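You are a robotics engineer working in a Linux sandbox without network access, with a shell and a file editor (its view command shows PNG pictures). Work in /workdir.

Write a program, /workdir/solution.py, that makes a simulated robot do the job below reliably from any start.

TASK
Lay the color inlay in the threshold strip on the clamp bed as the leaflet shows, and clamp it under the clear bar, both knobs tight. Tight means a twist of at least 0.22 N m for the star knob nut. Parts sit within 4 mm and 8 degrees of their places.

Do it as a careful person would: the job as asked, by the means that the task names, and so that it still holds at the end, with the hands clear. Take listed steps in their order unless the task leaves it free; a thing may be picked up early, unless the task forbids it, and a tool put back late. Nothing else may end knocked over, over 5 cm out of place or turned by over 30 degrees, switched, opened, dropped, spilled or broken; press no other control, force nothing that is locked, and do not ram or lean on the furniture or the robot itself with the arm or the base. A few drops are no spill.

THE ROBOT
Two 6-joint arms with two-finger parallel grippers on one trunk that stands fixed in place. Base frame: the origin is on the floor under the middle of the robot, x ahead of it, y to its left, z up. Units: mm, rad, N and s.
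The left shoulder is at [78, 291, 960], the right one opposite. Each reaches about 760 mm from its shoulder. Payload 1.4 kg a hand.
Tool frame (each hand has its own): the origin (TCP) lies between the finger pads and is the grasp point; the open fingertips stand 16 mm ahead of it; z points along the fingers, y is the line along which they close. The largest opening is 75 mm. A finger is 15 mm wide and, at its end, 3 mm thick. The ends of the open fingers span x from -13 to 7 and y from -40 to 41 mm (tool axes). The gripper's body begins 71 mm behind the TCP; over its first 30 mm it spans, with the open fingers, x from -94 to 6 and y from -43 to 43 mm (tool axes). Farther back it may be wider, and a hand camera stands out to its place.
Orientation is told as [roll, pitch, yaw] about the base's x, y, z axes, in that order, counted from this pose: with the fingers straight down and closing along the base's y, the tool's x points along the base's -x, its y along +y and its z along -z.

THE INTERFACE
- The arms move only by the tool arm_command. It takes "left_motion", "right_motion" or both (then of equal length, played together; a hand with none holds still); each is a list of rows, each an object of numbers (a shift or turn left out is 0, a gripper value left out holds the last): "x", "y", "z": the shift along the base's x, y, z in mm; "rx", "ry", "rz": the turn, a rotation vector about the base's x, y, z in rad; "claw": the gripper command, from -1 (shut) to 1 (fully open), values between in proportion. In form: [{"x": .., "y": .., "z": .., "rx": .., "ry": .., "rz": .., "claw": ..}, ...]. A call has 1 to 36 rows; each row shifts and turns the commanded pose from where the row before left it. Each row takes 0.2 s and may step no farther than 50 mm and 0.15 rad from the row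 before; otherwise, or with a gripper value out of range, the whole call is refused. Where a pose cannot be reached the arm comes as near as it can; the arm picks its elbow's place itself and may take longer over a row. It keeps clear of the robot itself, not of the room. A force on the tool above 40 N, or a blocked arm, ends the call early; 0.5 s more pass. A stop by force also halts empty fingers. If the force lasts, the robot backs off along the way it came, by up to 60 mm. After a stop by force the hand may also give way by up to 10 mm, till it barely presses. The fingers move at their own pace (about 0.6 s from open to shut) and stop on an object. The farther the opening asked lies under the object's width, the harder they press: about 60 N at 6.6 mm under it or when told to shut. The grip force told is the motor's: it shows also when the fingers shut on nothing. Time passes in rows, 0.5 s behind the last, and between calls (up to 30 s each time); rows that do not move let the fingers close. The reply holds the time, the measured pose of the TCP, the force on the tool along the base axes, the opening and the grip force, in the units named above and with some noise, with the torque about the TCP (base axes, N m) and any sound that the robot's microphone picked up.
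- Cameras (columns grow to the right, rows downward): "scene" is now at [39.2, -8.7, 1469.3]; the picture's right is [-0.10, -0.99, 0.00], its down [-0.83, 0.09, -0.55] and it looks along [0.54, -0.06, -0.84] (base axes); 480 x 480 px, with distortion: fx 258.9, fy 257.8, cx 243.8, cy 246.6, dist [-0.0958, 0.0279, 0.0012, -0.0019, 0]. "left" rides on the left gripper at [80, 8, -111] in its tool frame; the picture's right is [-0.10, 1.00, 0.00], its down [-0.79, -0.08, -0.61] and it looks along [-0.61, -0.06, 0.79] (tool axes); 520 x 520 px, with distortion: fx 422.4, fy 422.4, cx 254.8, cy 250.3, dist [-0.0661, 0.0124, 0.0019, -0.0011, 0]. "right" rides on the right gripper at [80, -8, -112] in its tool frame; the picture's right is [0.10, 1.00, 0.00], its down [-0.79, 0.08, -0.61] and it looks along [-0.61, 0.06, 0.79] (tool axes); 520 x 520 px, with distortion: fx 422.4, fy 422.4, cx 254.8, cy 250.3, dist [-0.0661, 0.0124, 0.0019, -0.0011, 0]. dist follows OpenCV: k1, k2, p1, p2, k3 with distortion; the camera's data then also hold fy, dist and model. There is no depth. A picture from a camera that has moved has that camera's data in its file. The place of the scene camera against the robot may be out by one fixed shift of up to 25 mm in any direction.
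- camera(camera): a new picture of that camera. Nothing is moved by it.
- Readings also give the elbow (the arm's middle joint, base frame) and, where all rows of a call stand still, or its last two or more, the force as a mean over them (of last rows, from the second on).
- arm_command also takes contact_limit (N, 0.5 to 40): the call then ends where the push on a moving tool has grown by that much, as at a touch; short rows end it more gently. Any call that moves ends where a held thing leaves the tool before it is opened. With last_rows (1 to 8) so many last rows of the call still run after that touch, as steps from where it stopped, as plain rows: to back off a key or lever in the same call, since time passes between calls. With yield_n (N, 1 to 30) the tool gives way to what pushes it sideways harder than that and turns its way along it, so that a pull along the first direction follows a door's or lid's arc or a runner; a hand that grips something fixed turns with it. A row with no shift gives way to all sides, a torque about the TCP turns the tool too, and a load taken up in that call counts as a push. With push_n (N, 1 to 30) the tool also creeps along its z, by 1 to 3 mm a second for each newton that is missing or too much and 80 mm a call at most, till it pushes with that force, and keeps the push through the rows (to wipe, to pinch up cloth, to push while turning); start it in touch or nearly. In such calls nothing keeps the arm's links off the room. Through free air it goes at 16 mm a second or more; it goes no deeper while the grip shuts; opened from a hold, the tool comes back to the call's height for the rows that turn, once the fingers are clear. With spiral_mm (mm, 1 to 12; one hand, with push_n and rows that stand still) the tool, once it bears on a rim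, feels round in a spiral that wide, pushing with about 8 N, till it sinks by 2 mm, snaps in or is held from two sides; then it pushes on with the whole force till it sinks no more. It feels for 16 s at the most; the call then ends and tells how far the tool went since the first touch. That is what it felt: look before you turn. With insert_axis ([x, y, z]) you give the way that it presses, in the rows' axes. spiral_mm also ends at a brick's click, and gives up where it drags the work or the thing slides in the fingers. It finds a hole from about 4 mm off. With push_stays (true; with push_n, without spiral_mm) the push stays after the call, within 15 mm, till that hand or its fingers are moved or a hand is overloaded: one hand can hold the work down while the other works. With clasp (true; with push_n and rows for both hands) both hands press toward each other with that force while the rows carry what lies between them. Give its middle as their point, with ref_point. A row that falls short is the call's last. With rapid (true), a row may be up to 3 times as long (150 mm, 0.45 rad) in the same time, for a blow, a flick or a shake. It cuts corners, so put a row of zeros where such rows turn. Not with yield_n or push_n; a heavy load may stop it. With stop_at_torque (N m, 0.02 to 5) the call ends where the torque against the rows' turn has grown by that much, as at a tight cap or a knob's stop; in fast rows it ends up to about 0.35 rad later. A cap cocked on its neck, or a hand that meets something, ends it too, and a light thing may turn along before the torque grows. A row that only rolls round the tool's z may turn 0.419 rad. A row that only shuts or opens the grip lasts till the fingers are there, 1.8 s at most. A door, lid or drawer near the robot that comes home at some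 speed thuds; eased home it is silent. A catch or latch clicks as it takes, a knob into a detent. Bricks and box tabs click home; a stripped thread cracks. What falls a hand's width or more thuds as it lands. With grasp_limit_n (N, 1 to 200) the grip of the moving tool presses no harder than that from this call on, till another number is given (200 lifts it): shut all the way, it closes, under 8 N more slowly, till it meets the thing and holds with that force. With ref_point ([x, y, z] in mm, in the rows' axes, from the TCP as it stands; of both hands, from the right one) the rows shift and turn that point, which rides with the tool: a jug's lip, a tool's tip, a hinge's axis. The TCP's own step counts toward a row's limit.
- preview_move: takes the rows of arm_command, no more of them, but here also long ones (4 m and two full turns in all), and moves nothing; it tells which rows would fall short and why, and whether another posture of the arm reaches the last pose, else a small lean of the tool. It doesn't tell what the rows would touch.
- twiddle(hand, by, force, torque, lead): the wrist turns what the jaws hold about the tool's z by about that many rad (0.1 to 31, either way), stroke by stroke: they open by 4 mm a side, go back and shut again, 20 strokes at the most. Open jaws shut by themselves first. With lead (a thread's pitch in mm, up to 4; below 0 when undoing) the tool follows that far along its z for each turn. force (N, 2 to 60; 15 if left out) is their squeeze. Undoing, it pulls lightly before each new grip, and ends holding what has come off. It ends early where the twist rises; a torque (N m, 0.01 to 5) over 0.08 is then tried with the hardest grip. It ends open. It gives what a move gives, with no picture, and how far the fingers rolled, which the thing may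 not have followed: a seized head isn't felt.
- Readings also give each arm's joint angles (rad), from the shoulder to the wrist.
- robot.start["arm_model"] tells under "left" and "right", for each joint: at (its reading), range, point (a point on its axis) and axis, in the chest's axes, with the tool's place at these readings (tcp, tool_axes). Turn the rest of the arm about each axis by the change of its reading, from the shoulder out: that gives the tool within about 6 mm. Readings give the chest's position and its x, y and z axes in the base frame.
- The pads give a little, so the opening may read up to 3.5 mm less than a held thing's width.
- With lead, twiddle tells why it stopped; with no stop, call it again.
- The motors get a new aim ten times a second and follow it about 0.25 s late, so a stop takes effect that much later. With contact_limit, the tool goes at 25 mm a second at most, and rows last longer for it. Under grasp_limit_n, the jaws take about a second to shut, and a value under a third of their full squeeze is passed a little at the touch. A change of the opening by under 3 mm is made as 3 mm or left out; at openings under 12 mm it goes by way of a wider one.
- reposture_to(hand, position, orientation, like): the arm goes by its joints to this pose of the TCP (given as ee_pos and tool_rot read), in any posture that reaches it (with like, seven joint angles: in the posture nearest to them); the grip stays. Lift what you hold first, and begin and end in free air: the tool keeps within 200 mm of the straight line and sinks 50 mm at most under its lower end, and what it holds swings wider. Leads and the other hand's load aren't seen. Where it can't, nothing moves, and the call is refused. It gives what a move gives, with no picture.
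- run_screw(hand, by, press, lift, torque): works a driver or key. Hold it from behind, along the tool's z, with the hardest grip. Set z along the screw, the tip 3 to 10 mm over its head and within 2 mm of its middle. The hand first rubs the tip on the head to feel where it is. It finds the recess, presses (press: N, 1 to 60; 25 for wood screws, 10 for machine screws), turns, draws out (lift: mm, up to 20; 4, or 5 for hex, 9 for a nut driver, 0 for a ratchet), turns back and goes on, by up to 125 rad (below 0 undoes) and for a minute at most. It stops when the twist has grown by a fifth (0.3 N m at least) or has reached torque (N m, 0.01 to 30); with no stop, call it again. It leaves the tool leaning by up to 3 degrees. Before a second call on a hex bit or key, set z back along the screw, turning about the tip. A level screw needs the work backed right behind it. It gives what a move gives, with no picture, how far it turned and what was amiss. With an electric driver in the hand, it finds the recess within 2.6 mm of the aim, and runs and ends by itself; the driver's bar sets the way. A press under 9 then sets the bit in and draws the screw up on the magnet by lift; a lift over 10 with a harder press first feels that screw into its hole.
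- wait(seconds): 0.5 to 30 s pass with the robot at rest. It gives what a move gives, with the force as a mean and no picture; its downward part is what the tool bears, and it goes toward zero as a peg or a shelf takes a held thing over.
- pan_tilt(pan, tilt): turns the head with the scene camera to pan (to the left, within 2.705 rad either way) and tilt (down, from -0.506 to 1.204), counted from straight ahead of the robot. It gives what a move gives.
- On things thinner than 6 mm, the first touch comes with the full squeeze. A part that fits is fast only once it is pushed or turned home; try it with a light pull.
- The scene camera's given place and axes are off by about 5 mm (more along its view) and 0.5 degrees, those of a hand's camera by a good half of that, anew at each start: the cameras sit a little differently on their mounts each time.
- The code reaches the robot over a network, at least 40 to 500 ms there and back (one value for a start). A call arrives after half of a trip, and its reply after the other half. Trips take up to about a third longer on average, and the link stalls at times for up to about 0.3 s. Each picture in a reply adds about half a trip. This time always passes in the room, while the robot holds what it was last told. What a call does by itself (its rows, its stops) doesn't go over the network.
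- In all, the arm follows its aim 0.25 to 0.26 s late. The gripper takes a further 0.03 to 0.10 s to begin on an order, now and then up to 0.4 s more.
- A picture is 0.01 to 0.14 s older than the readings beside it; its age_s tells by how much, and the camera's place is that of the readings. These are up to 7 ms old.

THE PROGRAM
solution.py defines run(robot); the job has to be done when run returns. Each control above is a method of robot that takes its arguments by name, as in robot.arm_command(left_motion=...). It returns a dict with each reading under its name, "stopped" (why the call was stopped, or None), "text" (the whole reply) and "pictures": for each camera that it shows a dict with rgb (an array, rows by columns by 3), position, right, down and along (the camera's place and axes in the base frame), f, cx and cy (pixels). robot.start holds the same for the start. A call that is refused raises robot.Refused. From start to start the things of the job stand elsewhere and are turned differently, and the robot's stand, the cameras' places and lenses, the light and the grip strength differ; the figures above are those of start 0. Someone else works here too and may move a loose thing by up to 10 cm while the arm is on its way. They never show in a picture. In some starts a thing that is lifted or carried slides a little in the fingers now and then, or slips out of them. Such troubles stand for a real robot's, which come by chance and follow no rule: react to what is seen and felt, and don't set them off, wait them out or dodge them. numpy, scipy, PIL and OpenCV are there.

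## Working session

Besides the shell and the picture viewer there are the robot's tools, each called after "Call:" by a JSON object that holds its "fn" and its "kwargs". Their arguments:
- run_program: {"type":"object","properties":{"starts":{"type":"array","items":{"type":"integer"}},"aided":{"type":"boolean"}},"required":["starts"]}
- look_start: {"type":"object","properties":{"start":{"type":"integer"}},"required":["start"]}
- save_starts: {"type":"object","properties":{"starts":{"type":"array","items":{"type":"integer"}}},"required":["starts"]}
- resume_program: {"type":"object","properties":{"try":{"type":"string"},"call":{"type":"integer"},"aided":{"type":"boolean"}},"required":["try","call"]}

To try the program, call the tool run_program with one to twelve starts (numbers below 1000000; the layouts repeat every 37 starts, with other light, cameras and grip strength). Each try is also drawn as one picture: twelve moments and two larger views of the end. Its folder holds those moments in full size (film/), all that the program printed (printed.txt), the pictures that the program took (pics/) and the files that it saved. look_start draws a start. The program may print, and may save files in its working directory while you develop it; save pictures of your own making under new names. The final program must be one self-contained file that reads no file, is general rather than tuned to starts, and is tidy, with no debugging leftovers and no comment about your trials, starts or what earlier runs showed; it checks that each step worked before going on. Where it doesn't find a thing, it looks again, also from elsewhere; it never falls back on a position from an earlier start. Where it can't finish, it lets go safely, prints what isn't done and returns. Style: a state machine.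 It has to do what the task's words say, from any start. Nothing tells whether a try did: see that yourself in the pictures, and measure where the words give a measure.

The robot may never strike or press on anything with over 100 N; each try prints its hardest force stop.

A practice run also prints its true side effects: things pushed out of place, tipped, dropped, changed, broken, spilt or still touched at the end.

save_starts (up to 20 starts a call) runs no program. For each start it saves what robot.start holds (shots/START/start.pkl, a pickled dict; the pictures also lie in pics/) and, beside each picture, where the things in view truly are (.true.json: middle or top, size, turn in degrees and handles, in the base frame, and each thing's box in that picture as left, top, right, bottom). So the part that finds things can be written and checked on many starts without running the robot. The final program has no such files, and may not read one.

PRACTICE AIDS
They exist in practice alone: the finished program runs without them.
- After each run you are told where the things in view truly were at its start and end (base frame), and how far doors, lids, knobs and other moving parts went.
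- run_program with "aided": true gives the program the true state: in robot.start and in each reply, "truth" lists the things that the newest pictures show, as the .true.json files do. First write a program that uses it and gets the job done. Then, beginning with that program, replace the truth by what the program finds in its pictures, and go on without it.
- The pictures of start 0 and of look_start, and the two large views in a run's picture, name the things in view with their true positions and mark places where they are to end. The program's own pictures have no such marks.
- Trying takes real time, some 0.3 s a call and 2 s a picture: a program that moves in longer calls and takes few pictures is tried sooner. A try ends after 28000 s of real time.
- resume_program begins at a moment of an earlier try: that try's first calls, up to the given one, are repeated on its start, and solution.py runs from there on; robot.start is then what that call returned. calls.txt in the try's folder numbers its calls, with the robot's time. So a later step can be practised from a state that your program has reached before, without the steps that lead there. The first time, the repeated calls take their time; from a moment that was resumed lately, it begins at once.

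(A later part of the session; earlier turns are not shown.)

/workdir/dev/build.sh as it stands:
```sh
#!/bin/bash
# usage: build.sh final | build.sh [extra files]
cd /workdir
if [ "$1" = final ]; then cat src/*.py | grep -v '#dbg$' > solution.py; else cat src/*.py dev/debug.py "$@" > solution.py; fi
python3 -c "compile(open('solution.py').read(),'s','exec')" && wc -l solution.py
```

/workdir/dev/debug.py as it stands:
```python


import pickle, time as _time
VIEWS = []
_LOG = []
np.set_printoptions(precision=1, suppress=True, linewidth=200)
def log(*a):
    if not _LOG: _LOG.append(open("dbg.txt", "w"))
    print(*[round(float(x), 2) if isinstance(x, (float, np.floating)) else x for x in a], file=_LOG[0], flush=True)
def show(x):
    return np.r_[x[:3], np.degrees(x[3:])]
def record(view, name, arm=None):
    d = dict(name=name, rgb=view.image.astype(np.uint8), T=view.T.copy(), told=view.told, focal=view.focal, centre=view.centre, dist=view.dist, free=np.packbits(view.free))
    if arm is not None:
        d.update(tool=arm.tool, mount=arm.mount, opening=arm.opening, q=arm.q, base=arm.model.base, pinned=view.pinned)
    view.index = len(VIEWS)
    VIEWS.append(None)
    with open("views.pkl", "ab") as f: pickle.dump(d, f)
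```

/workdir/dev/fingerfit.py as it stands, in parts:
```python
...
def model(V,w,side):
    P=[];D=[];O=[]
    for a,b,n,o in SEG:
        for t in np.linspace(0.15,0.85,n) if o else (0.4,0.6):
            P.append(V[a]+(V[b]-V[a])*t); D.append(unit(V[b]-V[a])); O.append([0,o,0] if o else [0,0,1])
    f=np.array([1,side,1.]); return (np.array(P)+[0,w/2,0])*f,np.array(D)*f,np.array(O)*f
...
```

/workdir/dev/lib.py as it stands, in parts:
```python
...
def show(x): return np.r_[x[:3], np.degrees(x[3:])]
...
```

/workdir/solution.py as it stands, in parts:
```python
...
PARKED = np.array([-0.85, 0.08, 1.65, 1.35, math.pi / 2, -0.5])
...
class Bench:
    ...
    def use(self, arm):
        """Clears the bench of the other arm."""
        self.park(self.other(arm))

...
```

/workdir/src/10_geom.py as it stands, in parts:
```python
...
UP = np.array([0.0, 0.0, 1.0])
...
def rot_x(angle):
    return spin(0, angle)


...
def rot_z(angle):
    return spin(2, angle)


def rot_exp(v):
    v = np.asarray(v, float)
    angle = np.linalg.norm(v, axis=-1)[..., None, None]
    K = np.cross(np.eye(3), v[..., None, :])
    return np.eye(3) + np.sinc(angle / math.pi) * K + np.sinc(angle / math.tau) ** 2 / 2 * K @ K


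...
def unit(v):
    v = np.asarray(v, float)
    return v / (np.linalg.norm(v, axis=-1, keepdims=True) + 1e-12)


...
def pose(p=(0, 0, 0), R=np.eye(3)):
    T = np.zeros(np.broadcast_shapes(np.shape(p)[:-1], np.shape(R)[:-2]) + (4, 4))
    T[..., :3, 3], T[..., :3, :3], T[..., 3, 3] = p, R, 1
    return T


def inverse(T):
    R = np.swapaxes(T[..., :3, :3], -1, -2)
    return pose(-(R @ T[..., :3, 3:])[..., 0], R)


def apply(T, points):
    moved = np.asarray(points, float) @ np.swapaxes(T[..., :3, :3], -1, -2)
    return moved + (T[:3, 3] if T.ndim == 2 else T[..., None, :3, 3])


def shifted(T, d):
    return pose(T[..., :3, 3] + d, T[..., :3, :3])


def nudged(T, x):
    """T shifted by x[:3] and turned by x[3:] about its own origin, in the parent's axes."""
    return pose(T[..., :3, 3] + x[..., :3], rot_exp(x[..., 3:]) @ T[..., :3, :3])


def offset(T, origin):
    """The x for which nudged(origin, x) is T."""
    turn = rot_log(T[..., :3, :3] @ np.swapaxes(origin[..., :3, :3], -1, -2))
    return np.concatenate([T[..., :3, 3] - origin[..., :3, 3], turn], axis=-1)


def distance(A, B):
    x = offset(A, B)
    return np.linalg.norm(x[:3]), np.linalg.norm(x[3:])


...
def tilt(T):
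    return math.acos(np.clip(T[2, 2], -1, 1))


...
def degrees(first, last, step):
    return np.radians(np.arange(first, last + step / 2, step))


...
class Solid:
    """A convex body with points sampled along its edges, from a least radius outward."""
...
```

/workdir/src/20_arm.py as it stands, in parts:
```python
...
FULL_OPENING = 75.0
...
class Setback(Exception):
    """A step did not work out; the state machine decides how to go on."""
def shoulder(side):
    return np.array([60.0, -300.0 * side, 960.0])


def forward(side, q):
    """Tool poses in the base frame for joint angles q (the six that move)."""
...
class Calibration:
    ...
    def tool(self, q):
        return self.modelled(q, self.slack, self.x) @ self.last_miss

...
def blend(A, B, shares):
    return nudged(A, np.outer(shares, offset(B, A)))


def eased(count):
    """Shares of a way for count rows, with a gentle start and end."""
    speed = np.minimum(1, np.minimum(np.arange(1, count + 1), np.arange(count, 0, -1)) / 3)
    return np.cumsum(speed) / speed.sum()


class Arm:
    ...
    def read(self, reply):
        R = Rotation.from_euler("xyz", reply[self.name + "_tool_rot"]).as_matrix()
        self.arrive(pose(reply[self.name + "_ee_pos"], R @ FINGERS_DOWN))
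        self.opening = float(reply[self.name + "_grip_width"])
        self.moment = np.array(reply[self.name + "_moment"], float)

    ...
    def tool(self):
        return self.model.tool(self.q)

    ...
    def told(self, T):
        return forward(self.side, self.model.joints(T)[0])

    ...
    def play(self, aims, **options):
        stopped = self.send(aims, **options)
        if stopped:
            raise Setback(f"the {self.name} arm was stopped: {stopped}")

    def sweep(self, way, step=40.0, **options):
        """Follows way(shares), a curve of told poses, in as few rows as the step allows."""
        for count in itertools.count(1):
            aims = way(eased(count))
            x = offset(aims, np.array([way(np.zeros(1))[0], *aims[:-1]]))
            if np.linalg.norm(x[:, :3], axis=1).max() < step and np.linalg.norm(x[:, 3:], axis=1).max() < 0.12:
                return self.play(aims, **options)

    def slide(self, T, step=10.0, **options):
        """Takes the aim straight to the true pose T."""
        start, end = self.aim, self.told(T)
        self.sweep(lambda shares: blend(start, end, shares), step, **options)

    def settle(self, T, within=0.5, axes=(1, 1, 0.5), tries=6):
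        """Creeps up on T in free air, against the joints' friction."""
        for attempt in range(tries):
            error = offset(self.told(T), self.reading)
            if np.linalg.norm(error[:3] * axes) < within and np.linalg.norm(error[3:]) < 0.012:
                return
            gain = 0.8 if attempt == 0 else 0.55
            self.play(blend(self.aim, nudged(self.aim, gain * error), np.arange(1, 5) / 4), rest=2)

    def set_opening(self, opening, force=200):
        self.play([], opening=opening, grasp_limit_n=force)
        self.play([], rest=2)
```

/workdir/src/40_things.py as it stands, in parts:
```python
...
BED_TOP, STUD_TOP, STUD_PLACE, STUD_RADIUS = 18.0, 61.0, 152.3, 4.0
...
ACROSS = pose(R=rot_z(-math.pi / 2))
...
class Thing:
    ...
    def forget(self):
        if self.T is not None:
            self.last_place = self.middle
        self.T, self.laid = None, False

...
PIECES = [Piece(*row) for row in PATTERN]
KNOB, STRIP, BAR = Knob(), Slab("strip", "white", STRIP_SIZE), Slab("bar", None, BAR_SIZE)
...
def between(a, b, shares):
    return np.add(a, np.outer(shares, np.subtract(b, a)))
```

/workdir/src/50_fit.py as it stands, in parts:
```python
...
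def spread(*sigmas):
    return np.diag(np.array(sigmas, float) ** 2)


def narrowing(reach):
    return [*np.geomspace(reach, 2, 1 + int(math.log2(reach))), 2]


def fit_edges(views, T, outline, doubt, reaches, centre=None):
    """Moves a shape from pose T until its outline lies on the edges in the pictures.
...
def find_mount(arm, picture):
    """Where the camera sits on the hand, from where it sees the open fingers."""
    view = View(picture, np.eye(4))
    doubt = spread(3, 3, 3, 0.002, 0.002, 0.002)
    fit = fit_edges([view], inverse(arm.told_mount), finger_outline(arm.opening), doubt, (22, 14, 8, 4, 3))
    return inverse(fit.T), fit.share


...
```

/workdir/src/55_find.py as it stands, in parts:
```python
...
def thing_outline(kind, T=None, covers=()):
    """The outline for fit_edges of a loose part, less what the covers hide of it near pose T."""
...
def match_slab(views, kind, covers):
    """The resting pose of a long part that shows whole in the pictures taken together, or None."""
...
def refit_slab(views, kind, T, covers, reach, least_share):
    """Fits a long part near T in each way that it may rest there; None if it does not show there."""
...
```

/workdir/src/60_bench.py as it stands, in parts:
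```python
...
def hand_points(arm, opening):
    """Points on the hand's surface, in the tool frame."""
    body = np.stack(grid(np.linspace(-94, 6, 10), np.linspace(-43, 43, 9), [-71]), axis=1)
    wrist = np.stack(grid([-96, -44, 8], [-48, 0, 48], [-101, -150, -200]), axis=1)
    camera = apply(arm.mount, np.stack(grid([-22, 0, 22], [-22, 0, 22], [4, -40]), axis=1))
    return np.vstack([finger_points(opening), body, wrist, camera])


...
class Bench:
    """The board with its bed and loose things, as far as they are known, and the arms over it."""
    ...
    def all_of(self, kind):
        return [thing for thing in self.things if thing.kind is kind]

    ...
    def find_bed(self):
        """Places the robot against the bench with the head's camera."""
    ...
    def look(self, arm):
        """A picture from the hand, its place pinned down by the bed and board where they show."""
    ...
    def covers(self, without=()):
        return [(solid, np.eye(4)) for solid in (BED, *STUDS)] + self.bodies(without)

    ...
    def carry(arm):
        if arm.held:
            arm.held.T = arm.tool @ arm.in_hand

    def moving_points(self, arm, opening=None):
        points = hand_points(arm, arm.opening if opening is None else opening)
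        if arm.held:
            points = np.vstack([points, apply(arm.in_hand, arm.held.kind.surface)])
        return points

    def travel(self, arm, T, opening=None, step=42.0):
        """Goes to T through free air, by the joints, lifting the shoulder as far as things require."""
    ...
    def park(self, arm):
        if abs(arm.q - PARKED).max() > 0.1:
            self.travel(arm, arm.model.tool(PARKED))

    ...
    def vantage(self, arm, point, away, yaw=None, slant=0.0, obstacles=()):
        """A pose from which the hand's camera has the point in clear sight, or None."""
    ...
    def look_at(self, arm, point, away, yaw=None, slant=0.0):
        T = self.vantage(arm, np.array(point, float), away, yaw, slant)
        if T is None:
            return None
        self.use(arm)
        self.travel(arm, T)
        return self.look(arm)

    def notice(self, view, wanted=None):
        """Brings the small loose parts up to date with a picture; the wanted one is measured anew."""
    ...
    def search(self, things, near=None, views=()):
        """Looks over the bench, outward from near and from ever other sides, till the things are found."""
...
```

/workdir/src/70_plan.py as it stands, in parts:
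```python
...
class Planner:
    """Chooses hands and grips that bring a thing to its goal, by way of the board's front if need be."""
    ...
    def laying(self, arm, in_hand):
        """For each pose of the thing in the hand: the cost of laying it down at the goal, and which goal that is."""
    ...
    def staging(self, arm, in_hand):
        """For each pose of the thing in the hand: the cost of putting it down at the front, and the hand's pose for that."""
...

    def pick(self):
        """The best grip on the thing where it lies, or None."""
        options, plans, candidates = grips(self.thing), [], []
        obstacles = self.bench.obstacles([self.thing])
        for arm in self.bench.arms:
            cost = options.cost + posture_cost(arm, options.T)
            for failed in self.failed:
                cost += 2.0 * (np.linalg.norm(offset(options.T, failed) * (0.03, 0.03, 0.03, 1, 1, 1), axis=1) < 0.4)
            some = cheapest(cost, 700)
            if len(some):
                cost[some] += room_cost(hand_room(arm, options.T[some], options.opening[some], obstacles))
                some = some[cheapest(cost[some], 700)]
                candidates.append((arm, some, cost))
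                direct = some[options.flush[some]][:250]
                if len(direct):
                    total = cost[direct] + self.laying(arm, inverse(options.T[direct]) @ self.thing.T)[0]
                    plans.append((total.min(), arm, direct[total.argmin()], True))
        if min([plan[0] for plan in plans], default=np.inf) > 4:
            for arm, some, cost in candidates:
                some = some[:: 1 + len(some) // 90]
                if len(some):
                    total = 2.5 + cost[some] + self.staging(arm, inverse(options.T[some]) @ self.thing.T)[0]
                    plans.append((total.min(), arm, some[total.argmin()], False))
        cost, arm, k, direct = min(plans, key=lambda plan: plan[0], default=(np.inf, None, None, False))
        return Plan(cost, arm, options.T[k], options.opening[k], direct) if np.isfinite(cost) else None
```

```bash
cd /workdir && cat > src/80_work.py <<'E'


# ----------------------------------------------------------------- handling

STRIP_PLACE = shifted(ACROSS, BED_TOP * UP)
LOW_STEP = 5.0


def raised(T, height):
    """A hand's pose backed off square to its closing axis."""
    return shifted(T, height * unit(UP - T[:3, 1] * T[2, 1]))


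def in_axes(R, doubt):
    return np.kron(np.eye(2), R) @ doubt @ np.kron(np.eye(2), R.T)


class Worker:
    """The single acts of the job: taking a thing, putting it down, laying it in its place."""

    def __init__(self, bench):
        self.bench = bench
        self.strip = bench.all_of(STRIP)[0]

    def remeasure(self, thing, view):
        """Fits a resting thing anew in a picture; it is forgotten if it is not there."""
        if thing.kind.radius < 50:
            return self.bench.notice(view, thing)
        self.bench.notice(view)
        T = refit_slab([view], thing.kind, thing.T, self.bench.covers([thing]), 14, 0.6)
        thing.forget()
        thing.T = T

    def take(self, planner):
        """Looks closely at the thing, grips and lifts it. Returns the arm that holds it."""
        bench, thing, looked = self.bench, planner.thing, None
        for _ in range(4):
            plan = planner.pick(looked)
            if plan is None:
                raise Setback(f"no grip on the {thing.kind.name} is in reach")
            arm = plan.arm
            log("plan", thing.kind.name, arm.name, plan.cost, plan.flush, describe(plan.T), plan.T[:3, 3], plan.opening)  #dbg
            if looked is arm and np.all(np.less(distance(raised(plan.T, 45), arm.tool), (30, 0.35))):
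                break
            bench.use(arm)
            bench.travel(arm, raised(plan.T, 45), FULL_OPENING)
            self.remeasure(thing, bench.look(arm))
            if thing.T is None:
                raise Setback(f"the {thing.kind.name} is not where it was")
            looked = arm
        planner.failed.append(plan.T)
        arm.slide(raised(plan.T, 18), opening=plan.opening)
        arm.settle(raised(plan.T, 18), 1.2)
        arm.descend(plan.T)
        log("  at grip", show(offset(arm.tool, plan.T)))  #dbg
        arm.set_opening(0, thing.kind.force)
        log("  closed", arm.opening, show(offset(arm.tool, plan.T)))  #dbg
        if not plan.opening - 28 < arm.opening < plan.opening - 3 or arm.opening < 6:
            self.release(arm, plan.opening)
            raise Setback(f"the grip on the {thing.kind.name} missed")
        arm.held, arm.in_hand = thing, inverse(arm.tool) @ thing.T
        arm.slide(shifted(arm.goal, 35 * UP))
        self.fit_held(arm, [bench.look(arm)], fresh=True)
        planner.failed.pop()
        return arm

    def fit_held(self, arm, views, fresh=False):
        """Measures how the held thing sits in the hand."""
        thing, starts = arm.held, [arm.in_hand]
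        kind = thing.kind
        if fresh:
            jaw = max(kind.jaws, key=lambda jaw: abs(arm.in_hand[1, :3] @ jaw.axis))
            axis = arm.in_hand[:3, :3] @ jaw.axis
            grip = apply(inverse(arm.in_hand), 12 * UP) if kind.radius > 50 else jaw.centre
            grip = grip * (1, 0, 1) if kind.radius > 50 else grip
            R = rot_exp(np.cross(axis, (0, np.sign(axis[1]), 0))) @ arm.in_hand[:3, :3]
            starts.append(pose(apply(arm.in_hand, grip) * (1, 0, 1) - R @ grip, R))
        turn = 2.5 / kind.radius if kind.radius < 50 else 0.02
        doubt, fits = in_axes(arm.tool[:3, :3], spread(2.5, 1.5, 2, turn / 3, turn / 2, turn / 2)), []
        for start in starts:
            T = arm.tool @ start
            fits.append(fit_edges(views, T, thing_outline(kind, T, self.bench.covers([thing])), doubt, narrowing(10)))
        fit = max(fits, key=lambda fit: fit.count)
        log("  held", fit.share, fit.count, "moved", show(offset(inverse(arm.tool) @ fit.T, arm.in_hand)), "opening", arm.opening)  #dbg
        if arm.opening < 6 or fit.share < 0.45:
            raise Setback(f"the {kind.name} does not sit in the hand as it should")
        thing.T, arm.in_hand = fit.T, inverse(arm.tool) @ fit.T

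    def release(self, arm, opening=None):
        """Opens the fingers a little and draws the hand up."""
        self.bench.carry(arm)
        arm.set_opening(arm.opening + 11 if opening is None else opening)
        arm.held = None
        arm.slide(raised(arm.goal, 45))

    def put_aside(self, arm, planner):
        """Puts the held thing down at the board's front, as upright as the hand can turn it."""
        bench, thing = self.bench, arm.held
        cost, poses = planner.staging(arm, arm.in_hand[None])
        if not np.isfinite(cost[0]):
            raise Setback(f"there is no place to put the {thing.kind.name} down")
        log("stage", cost[0], describe(poses[0]), poses[0][:3, 3], np.degrees(tilt(poses[0] @ arm.in_hand)))  #dbg
        bench.travel(arm, shifted(poses[0], 25 * UP))
        bench.look(arm)
        arm.settle(shifted(poses[0], 15 * UP), 2.0)
        arm.descend(poses[0], press=2.0)
        log("  down", show(offset(arm.tool, poses[0])))  #dbg
        self.release(arm)
        arm.play([], opening=FULL_OPENING, rest=3)
        self.remeasure(thing, bench.look(arm))

    def hand_at(self, arm, T, height=0.0):
        return shifted(T, height * UP) @ inverse(arm.in_hand)

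    def observe(self, arm, point):
        """A picture of a point on the held thing from the other hand's camera."""
        bench, other = self.bench, self.bench.other(arm)
        cloud = np.vstack([apply(arm.tool, bench.moving_points(arm)[:len(hand_points(arm, 0))]), apply(arm.model.base, shoulder(arm.side))[None]])
        busy = [(Solid(cloud, 1e3, fillet=45.0), np.eye(4))]
        T = bench.vantage(other, point, 230, None, 0.6, busy)
        if T is None:
            return []
        bench.travel(other, T, FULL_OPENING)
        return [bench.look(other)]

    def lay_slab(self, arm, goal, clear):
        """Brings the strip or the bar over its pins or studs, checks it with both cameras and lowers it."""
        bench, thing = self.bench, arm.held
        bench.travel(arm, self.hand_at(arm, goal, clear + 25))
        arm.settle(self.hand_at(arm, goal, clear + 7), 1.5)
        end = apply(goal, (0, 0, clear)) + (0, arm.side * (thing.kind.size[0] / 2 - 25), 0)
        for attempt in range(4):
            views = self.observe(arm, end) if attempt == 0 else [bench.look(bench.other(arm))]
            self.fit_held(arm, [bench.look(arm)] + views)
            error = offset(thing.T, goal)
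            log("  over", show(error))  #dbg
            arm.settle(self.hand_at(arm, goal, clear + 3), 0.5)
            if np.linalg.norm(error[:2]) + 150 * abs(error[5]) < 1.5:
                break
        arm.descend(self.hand_at(arm, goal), press=5.0)
        bench.carry(arm)
        log("  down", show(offset(thing.T, goal)))  #dbg
        bench.look(bench.other(arm))  #dbg
        self.release(arm)
        thing.T = goal

    def fit_inlay(self, view):
        """Fits the strip and the pieces in it as one body, so that they agree with this picture."""
        bench, strip = self.bench, self.strip
        parts = [strip] + [thing for thing in bench.things if thing.laid and thing.kind in PIECES]
        outlines = [(inverse(strip.T) @ part.T, thing_outline(part.kind, part.T, bench.covers([part]))) for part in parts]

        def outline(view, eye, reach):
            for M, own in outlines:
                for points, tangents, out, likeness in own(view, apply(inverse(M), eye), reach):
                    yield apply(M, points), tangents @ M[:3, :3].T, out @ M[:3, :3].T, likeness

        fit = fit_edges([view], strip.T, outline, spread(1.5, 2, 0.7, 0.003, 0.003, 0.008), narrowing(8))
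        log("  inlay", fit.share, fit.count, show(offset(fit.T, strip.T)))  #dbg
        if fit.share > 0.5:
            for part, (M, _) in zip(parts, outlines):
                part.T = fit.T @ M
        return fit

    def lay_piece(self, arm, goal, last):
        """Lowers a piece into the groove a little inward of its seat and slides it out against its neighbour."""
        bench, thing = self.bench, arm.held
        seat = inverse(self.strip.T) @ goal
        inward = -np.sign(seat[0, 3]) * self.strip.T[:3, 0]
        gap = 0.0 if last else 2.5

        def hand(height, along=gap):
            return self.hand_at(arm, shifted(self.strip.T @ seat, along * inward), height)

        bench.travel(arm, hand(40))
        arm.settle(hand(17), 1.2)
        for height in (15.5, 5.5):
            view = bench.look(arm)
            self.fit_inlay(view)
            self.fit_held(arm, [view])
            log("  over", show(offset(arm.tool, hand(0))))  #dbg
            arm.settle(hand(height), 0.4)
            if height > 10 and not last:
                arm.settle(hand(6), 0.8)
        log("  before", show(offset(arm.tool, hand(0))))  #dbg
        arm.descend(hand(0), press=4.0)
        log("  down", show(offset(arm.tool, hand(0))))  #dbg
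        view = bench.look(arm); self.fit_inlay(view); self.fit_held(arm, [view])  #dbg
        log("  seen", show(offset(arm.tool, hand(0))))  #dbg
        if not last:
            arm.play(blend(arm.aim, shifted(arm.aim, -(gap + 4) * inward), np.arange(1, 6) / 5), rest=2)
            log("  slid", show(offset(arm.tool, hand(0, 0))))  #dbg
        self.release(arm)

    def check_piece(self, arm, thing, goal):
        """How far a piece that was let go lies from its seat."""
        seat = inverse(self.strip.T) @ goal
        arm.play([], opening=FULL_OPENING, rest=3)
        view = self.bench.look(arm)
        self.fit_inlay(view)
        T = self.strip.T @ seat
        fit = fit_edges([view], thing.T, thing_outline(thing.kind, thing.T, self.bench.covers([thing])), spread(2, 3, 2, 0.08, 0.08, 0.08), narrowing(12))
        thing.T = fit.T
        log("  lies", fit.share, fit.count, show(offset(fit.T, T)))  #dbg
E
cat > dev/t_first.py <<'E'
def describe(T):
    y=T[:3,1]; yaw=np.arctan2(-y[0],y[1]); roll=np.arcsin(y[2]); z=(rot_z(yaw)@rot_x(roll)).T@T[:3,2]
    return 'y%d l%d r%d'%tuple(np.rint(np.degrees([yaw,np.arctan2(-z[0],-z[2]),roll])))
def startup(robot):
    b = Bench(robot)
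    for arm in b.arms:
        arm.mount, share = find_mount(arm, robot.start["pictures"][arm.name])
        q0 = arm.q
        arm.sweep(lambda s: forward(arm.side, between(q0, PARKED, s)))
    b.find_bed()
    views = []
    for arm in b.arms:
        s = arm.side
        for point, away, yaw, slant in [((0, -20*s, 10), 430, 0, 0.3), ((0, -100*s, 10), 260, -1.2*s, 0.2), ((0, -100*s, 10), 250, 1.6*s, 0.5),
                ((-130, -40*s, 0), 380, 0, 0), ((130, -70*s, 0), 380, 0, 0.3), ((-110, -330*s, 0), 380, 0, 0), ((60, -330*s, 0), 380, 0, 0.1)]:
            v = b.look_at(arm, point, away, yaw, slant)
            if v is not None:
                b.notice(v); views.append(v)
    for k in (STRIP, BAR): b.all_of(k)[0].T = match_slab(views, k, b.covers())
    b.search(b.things, None, views)
    return b
def run(robot):
    b = startup(robot); w = Worker(b)
    jobs = [(STRIP, None)] + [(k, i) for k in PIECES[:2] for i in (0, 1)]
    for k, i in jobs:
        goal = STRIP_PLACE if k is STRIP else w.strip.T @ k.seats[i]
        th = min([t for t in b.all_of(k) if not t.laid], key=lambda t: np.linalg.norm(t.middle - goal[:3, 3]))
        P = Planner(b, th, goal)
        for step in range(3):
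            arm = w.take(P)
            c, g = P.laying(arm, arm.in_hand[None])
            log("laying cost", c[0])
            if c[0] < 5: break
            w.put_aside(arm, P)
        if k is STRIP:
            w.lay_slab(arm, g[0], 8); w.fit_inlay(b.look(arm))
        else:
            if i == 0:
                b.travel(arm, w.hand_at(arm, shifted(g[0], (-110, 0, 0)), 110))
                o = b.other(arm); cloud = apply(arm.tool, hand_points(arm, 30))
                T = b.vantage(o, th.middle, 170, None, 1.2, [(Solid(cloud, 1e3, fillet=25.0), np.eye(4))])
                if T is not None: b.travel(o, T); b.look(o); log("side view", th.T.ravel().round(3).tolist()); b.park(o)
            w.lay_piece(arm, g[0], False); w.check_piece(arm, th, g[0])
        th.laid = True
    print("ok")
E
python3 - <<'E'
p='/workdir/src/20_arm.py'; s=open(p).read()
s=s.replace('''    def set_opening(self''','''    def descend(self, T, press=0.0):
        """Comes straight down on T, keeping the lead over the joints' friction, and aims press mm beyond."""
        step = offset(self.told(T), self.reading)
        step[:3] += press * unit(step[:3])
        count = 2 + int(np.linalg.norm(step[:3]) / 3)
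        self.play(blend(self.aim, nudged(self.aim, step), eased(count)), rest=2)

    def set_opening(self''')
s=s.replace('''            if np.linalg.norm(error[:3] * axes) < within''','''            log("     settle", show(error), "lead", show(offset(self.aim, self.reading)))  #dbg
            if np.linalg.norm(error[:3] * axes) < within''')
s=s.replace('''            gain = 0.8 if attempt == 0 else 0.55
            self.play(blend(self.aim, nudged(self.aim, gain * error), np.arange(1, 5) / 4), rest=2)''','''            gain = 0.85 if attempt == 0 else 0.55
            count = 4 + int(np.linalg.norm(error[:3]) / 6 + np.linalg.norm(error[3:]) / 0.08)
            self.play(blend(self.aim, nudged(self.aim, gain * error), eased(count)), rest=2)''')
open(p,'w').write(s)
p='/workdir/src/70_plan.py'; s=open(p).read()
s=s.replace('''    def pick(self):
        """The best grip on the thing where it lies, or None."""''','''    def pick(self, hovering=None):
        """The best grip on the thing where it lies, or None; a hand that hovers over it is preferred."""''')
s=s.replace('''            for failed in self.failed:''','''            if hovering:
                cost += np.minimum(np.linalg.norm(offset(options.T, arm.tool)[:, 3:], axis=1), 1) if arm is hovering else 1
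            for failed in self.failed:''')
open(p,'w').write(s)
E
dev/build.sh dev/t_first.py
```

```text
1804 solution.py
```

Call:
{"fn": "run_program", "kwargs": {"starts": [17]}}

```text
start 17: the program crashed; ended at 541 s after 226 calls; force stops 0; side effects: none; picture: runs/012_start17/film.png
truly, at the start (base frame, mm): grooved threshold strip middle [402.0, 30.0, 758.0], turned -90.0 degrees; blue inlay piece middle [639.0, -224.0, 758.0], turned -55.0 degrees; brown inlay piece middle [578.0, -256.0, 758.0], turned 167.0 degrees; brown inlay piece middle [320.0, -301.0, 750.0], turned 133.0 degrees; green inlay piece middle [517.0, -213.0, 758.0], turned 121.0 degrees; green inlay piece middle [486.0, 287.0, 758.0], turned 31.0 degrees; pink inlay piece middle [347.0, 292.0, 758.0], turned -130.0 degrees; pink inlay piece middle [404.0, 260.0, 758.0], turned -75.0 degrees; black inlay piece middle [359.0, 388.0, 758.0], turned -132.0 degrees; black inlay piece middle [396.0, -220.0, 758.0], turned 75.0 degrees; clear pressure bar middle [617.0, 30.0, 758.0], turned -90.0 degrees; star knob nut middle [473.0, 373.0, 763.0], turned -41.0 degrees; star knob nut middle [486.0, -433.0, 751.0], turned -52.0 degrees; inlay clamp bed middle [517.0, 30.0, 782.0], turned -90.0 degrees; inlay parts board middle [497.0, 30.0, 746.0], turned -90.0 degrees
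truly, at the end (base frame, mm): grooved threshold strip middle [517.0, 30.0, 778.0], turned -90.0 degrees; blue inlay piece middle [545.0, 377.0, 758.0], turned 120.0 degrees; blue inlay piece middle [639.0, -224.0, 758.0], turned -55.0 degrees; brown inlay piece middle [578.0, -256.0, 758.0], turned 167.0 degrees; brown inlay piece middle [320.0, -301.0, 750.0], turned 133.0 degrees; green inlay piece middle [517.0, -213.0, 758.0], turned 121.0 degrees; green inlay piece middle [486.0, 287.0, 758.0], turned 31.0 degrees; pink inlay piece middle [347.0, 292.0, 758.0], turned -130.0 degrees; pink inlay piece middle [404.0, 260.0, 758.0], turned -75.0 degrees; black inlay piece middle [359.0, 388.0, 758.0], turned -132.0 degrees; black inlay piece middle [396.0, -220.0, 758.0], turned 75.0 degrees; clear pressure bar middle [617.0, 30.0, 758.0], turned -90.0 degrees; star knob nut middle [473.0, 373.0, 763.0], turned -41.0 degrees; star knob nut middle [486.0, -433.0, 751.0], turned -52.0 degrees; inlay clamp bed middle [517.0, 30.0, 782.0], turned -90.0 degrees; inlay parts board middle [497.0, 30.0, 746.0], turned -90.0 degrees
Traceback (most recent call last):
  File "solution.py", line 1786, in run
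    th = min([t for t in b.all_of(k) if not t.laid], key=lambda t: np.linalg.norm(t.middle - goal[:3, 3]))
  File "solution.py", line 1786, in <lambda>
    th = min([t for t in b.all_of(k) if not t.laid], key=lambda t: np.linalg.norm(t.middle - goal[:3, 3]))
                                                                                  ^^^^^^^^
  File "solution.py", line 669, in middle
    return apply(self.T, self.kind.middle)
  File "solution.py", line 74, in apply
    moved = np.asarray(points, float) @ np.swapaxes(T[..., :3, :3], -1, -2)
                                                    ~^^^^^^^^^^^^^
TypeError: 'NoneType' object is not subscriptable
```

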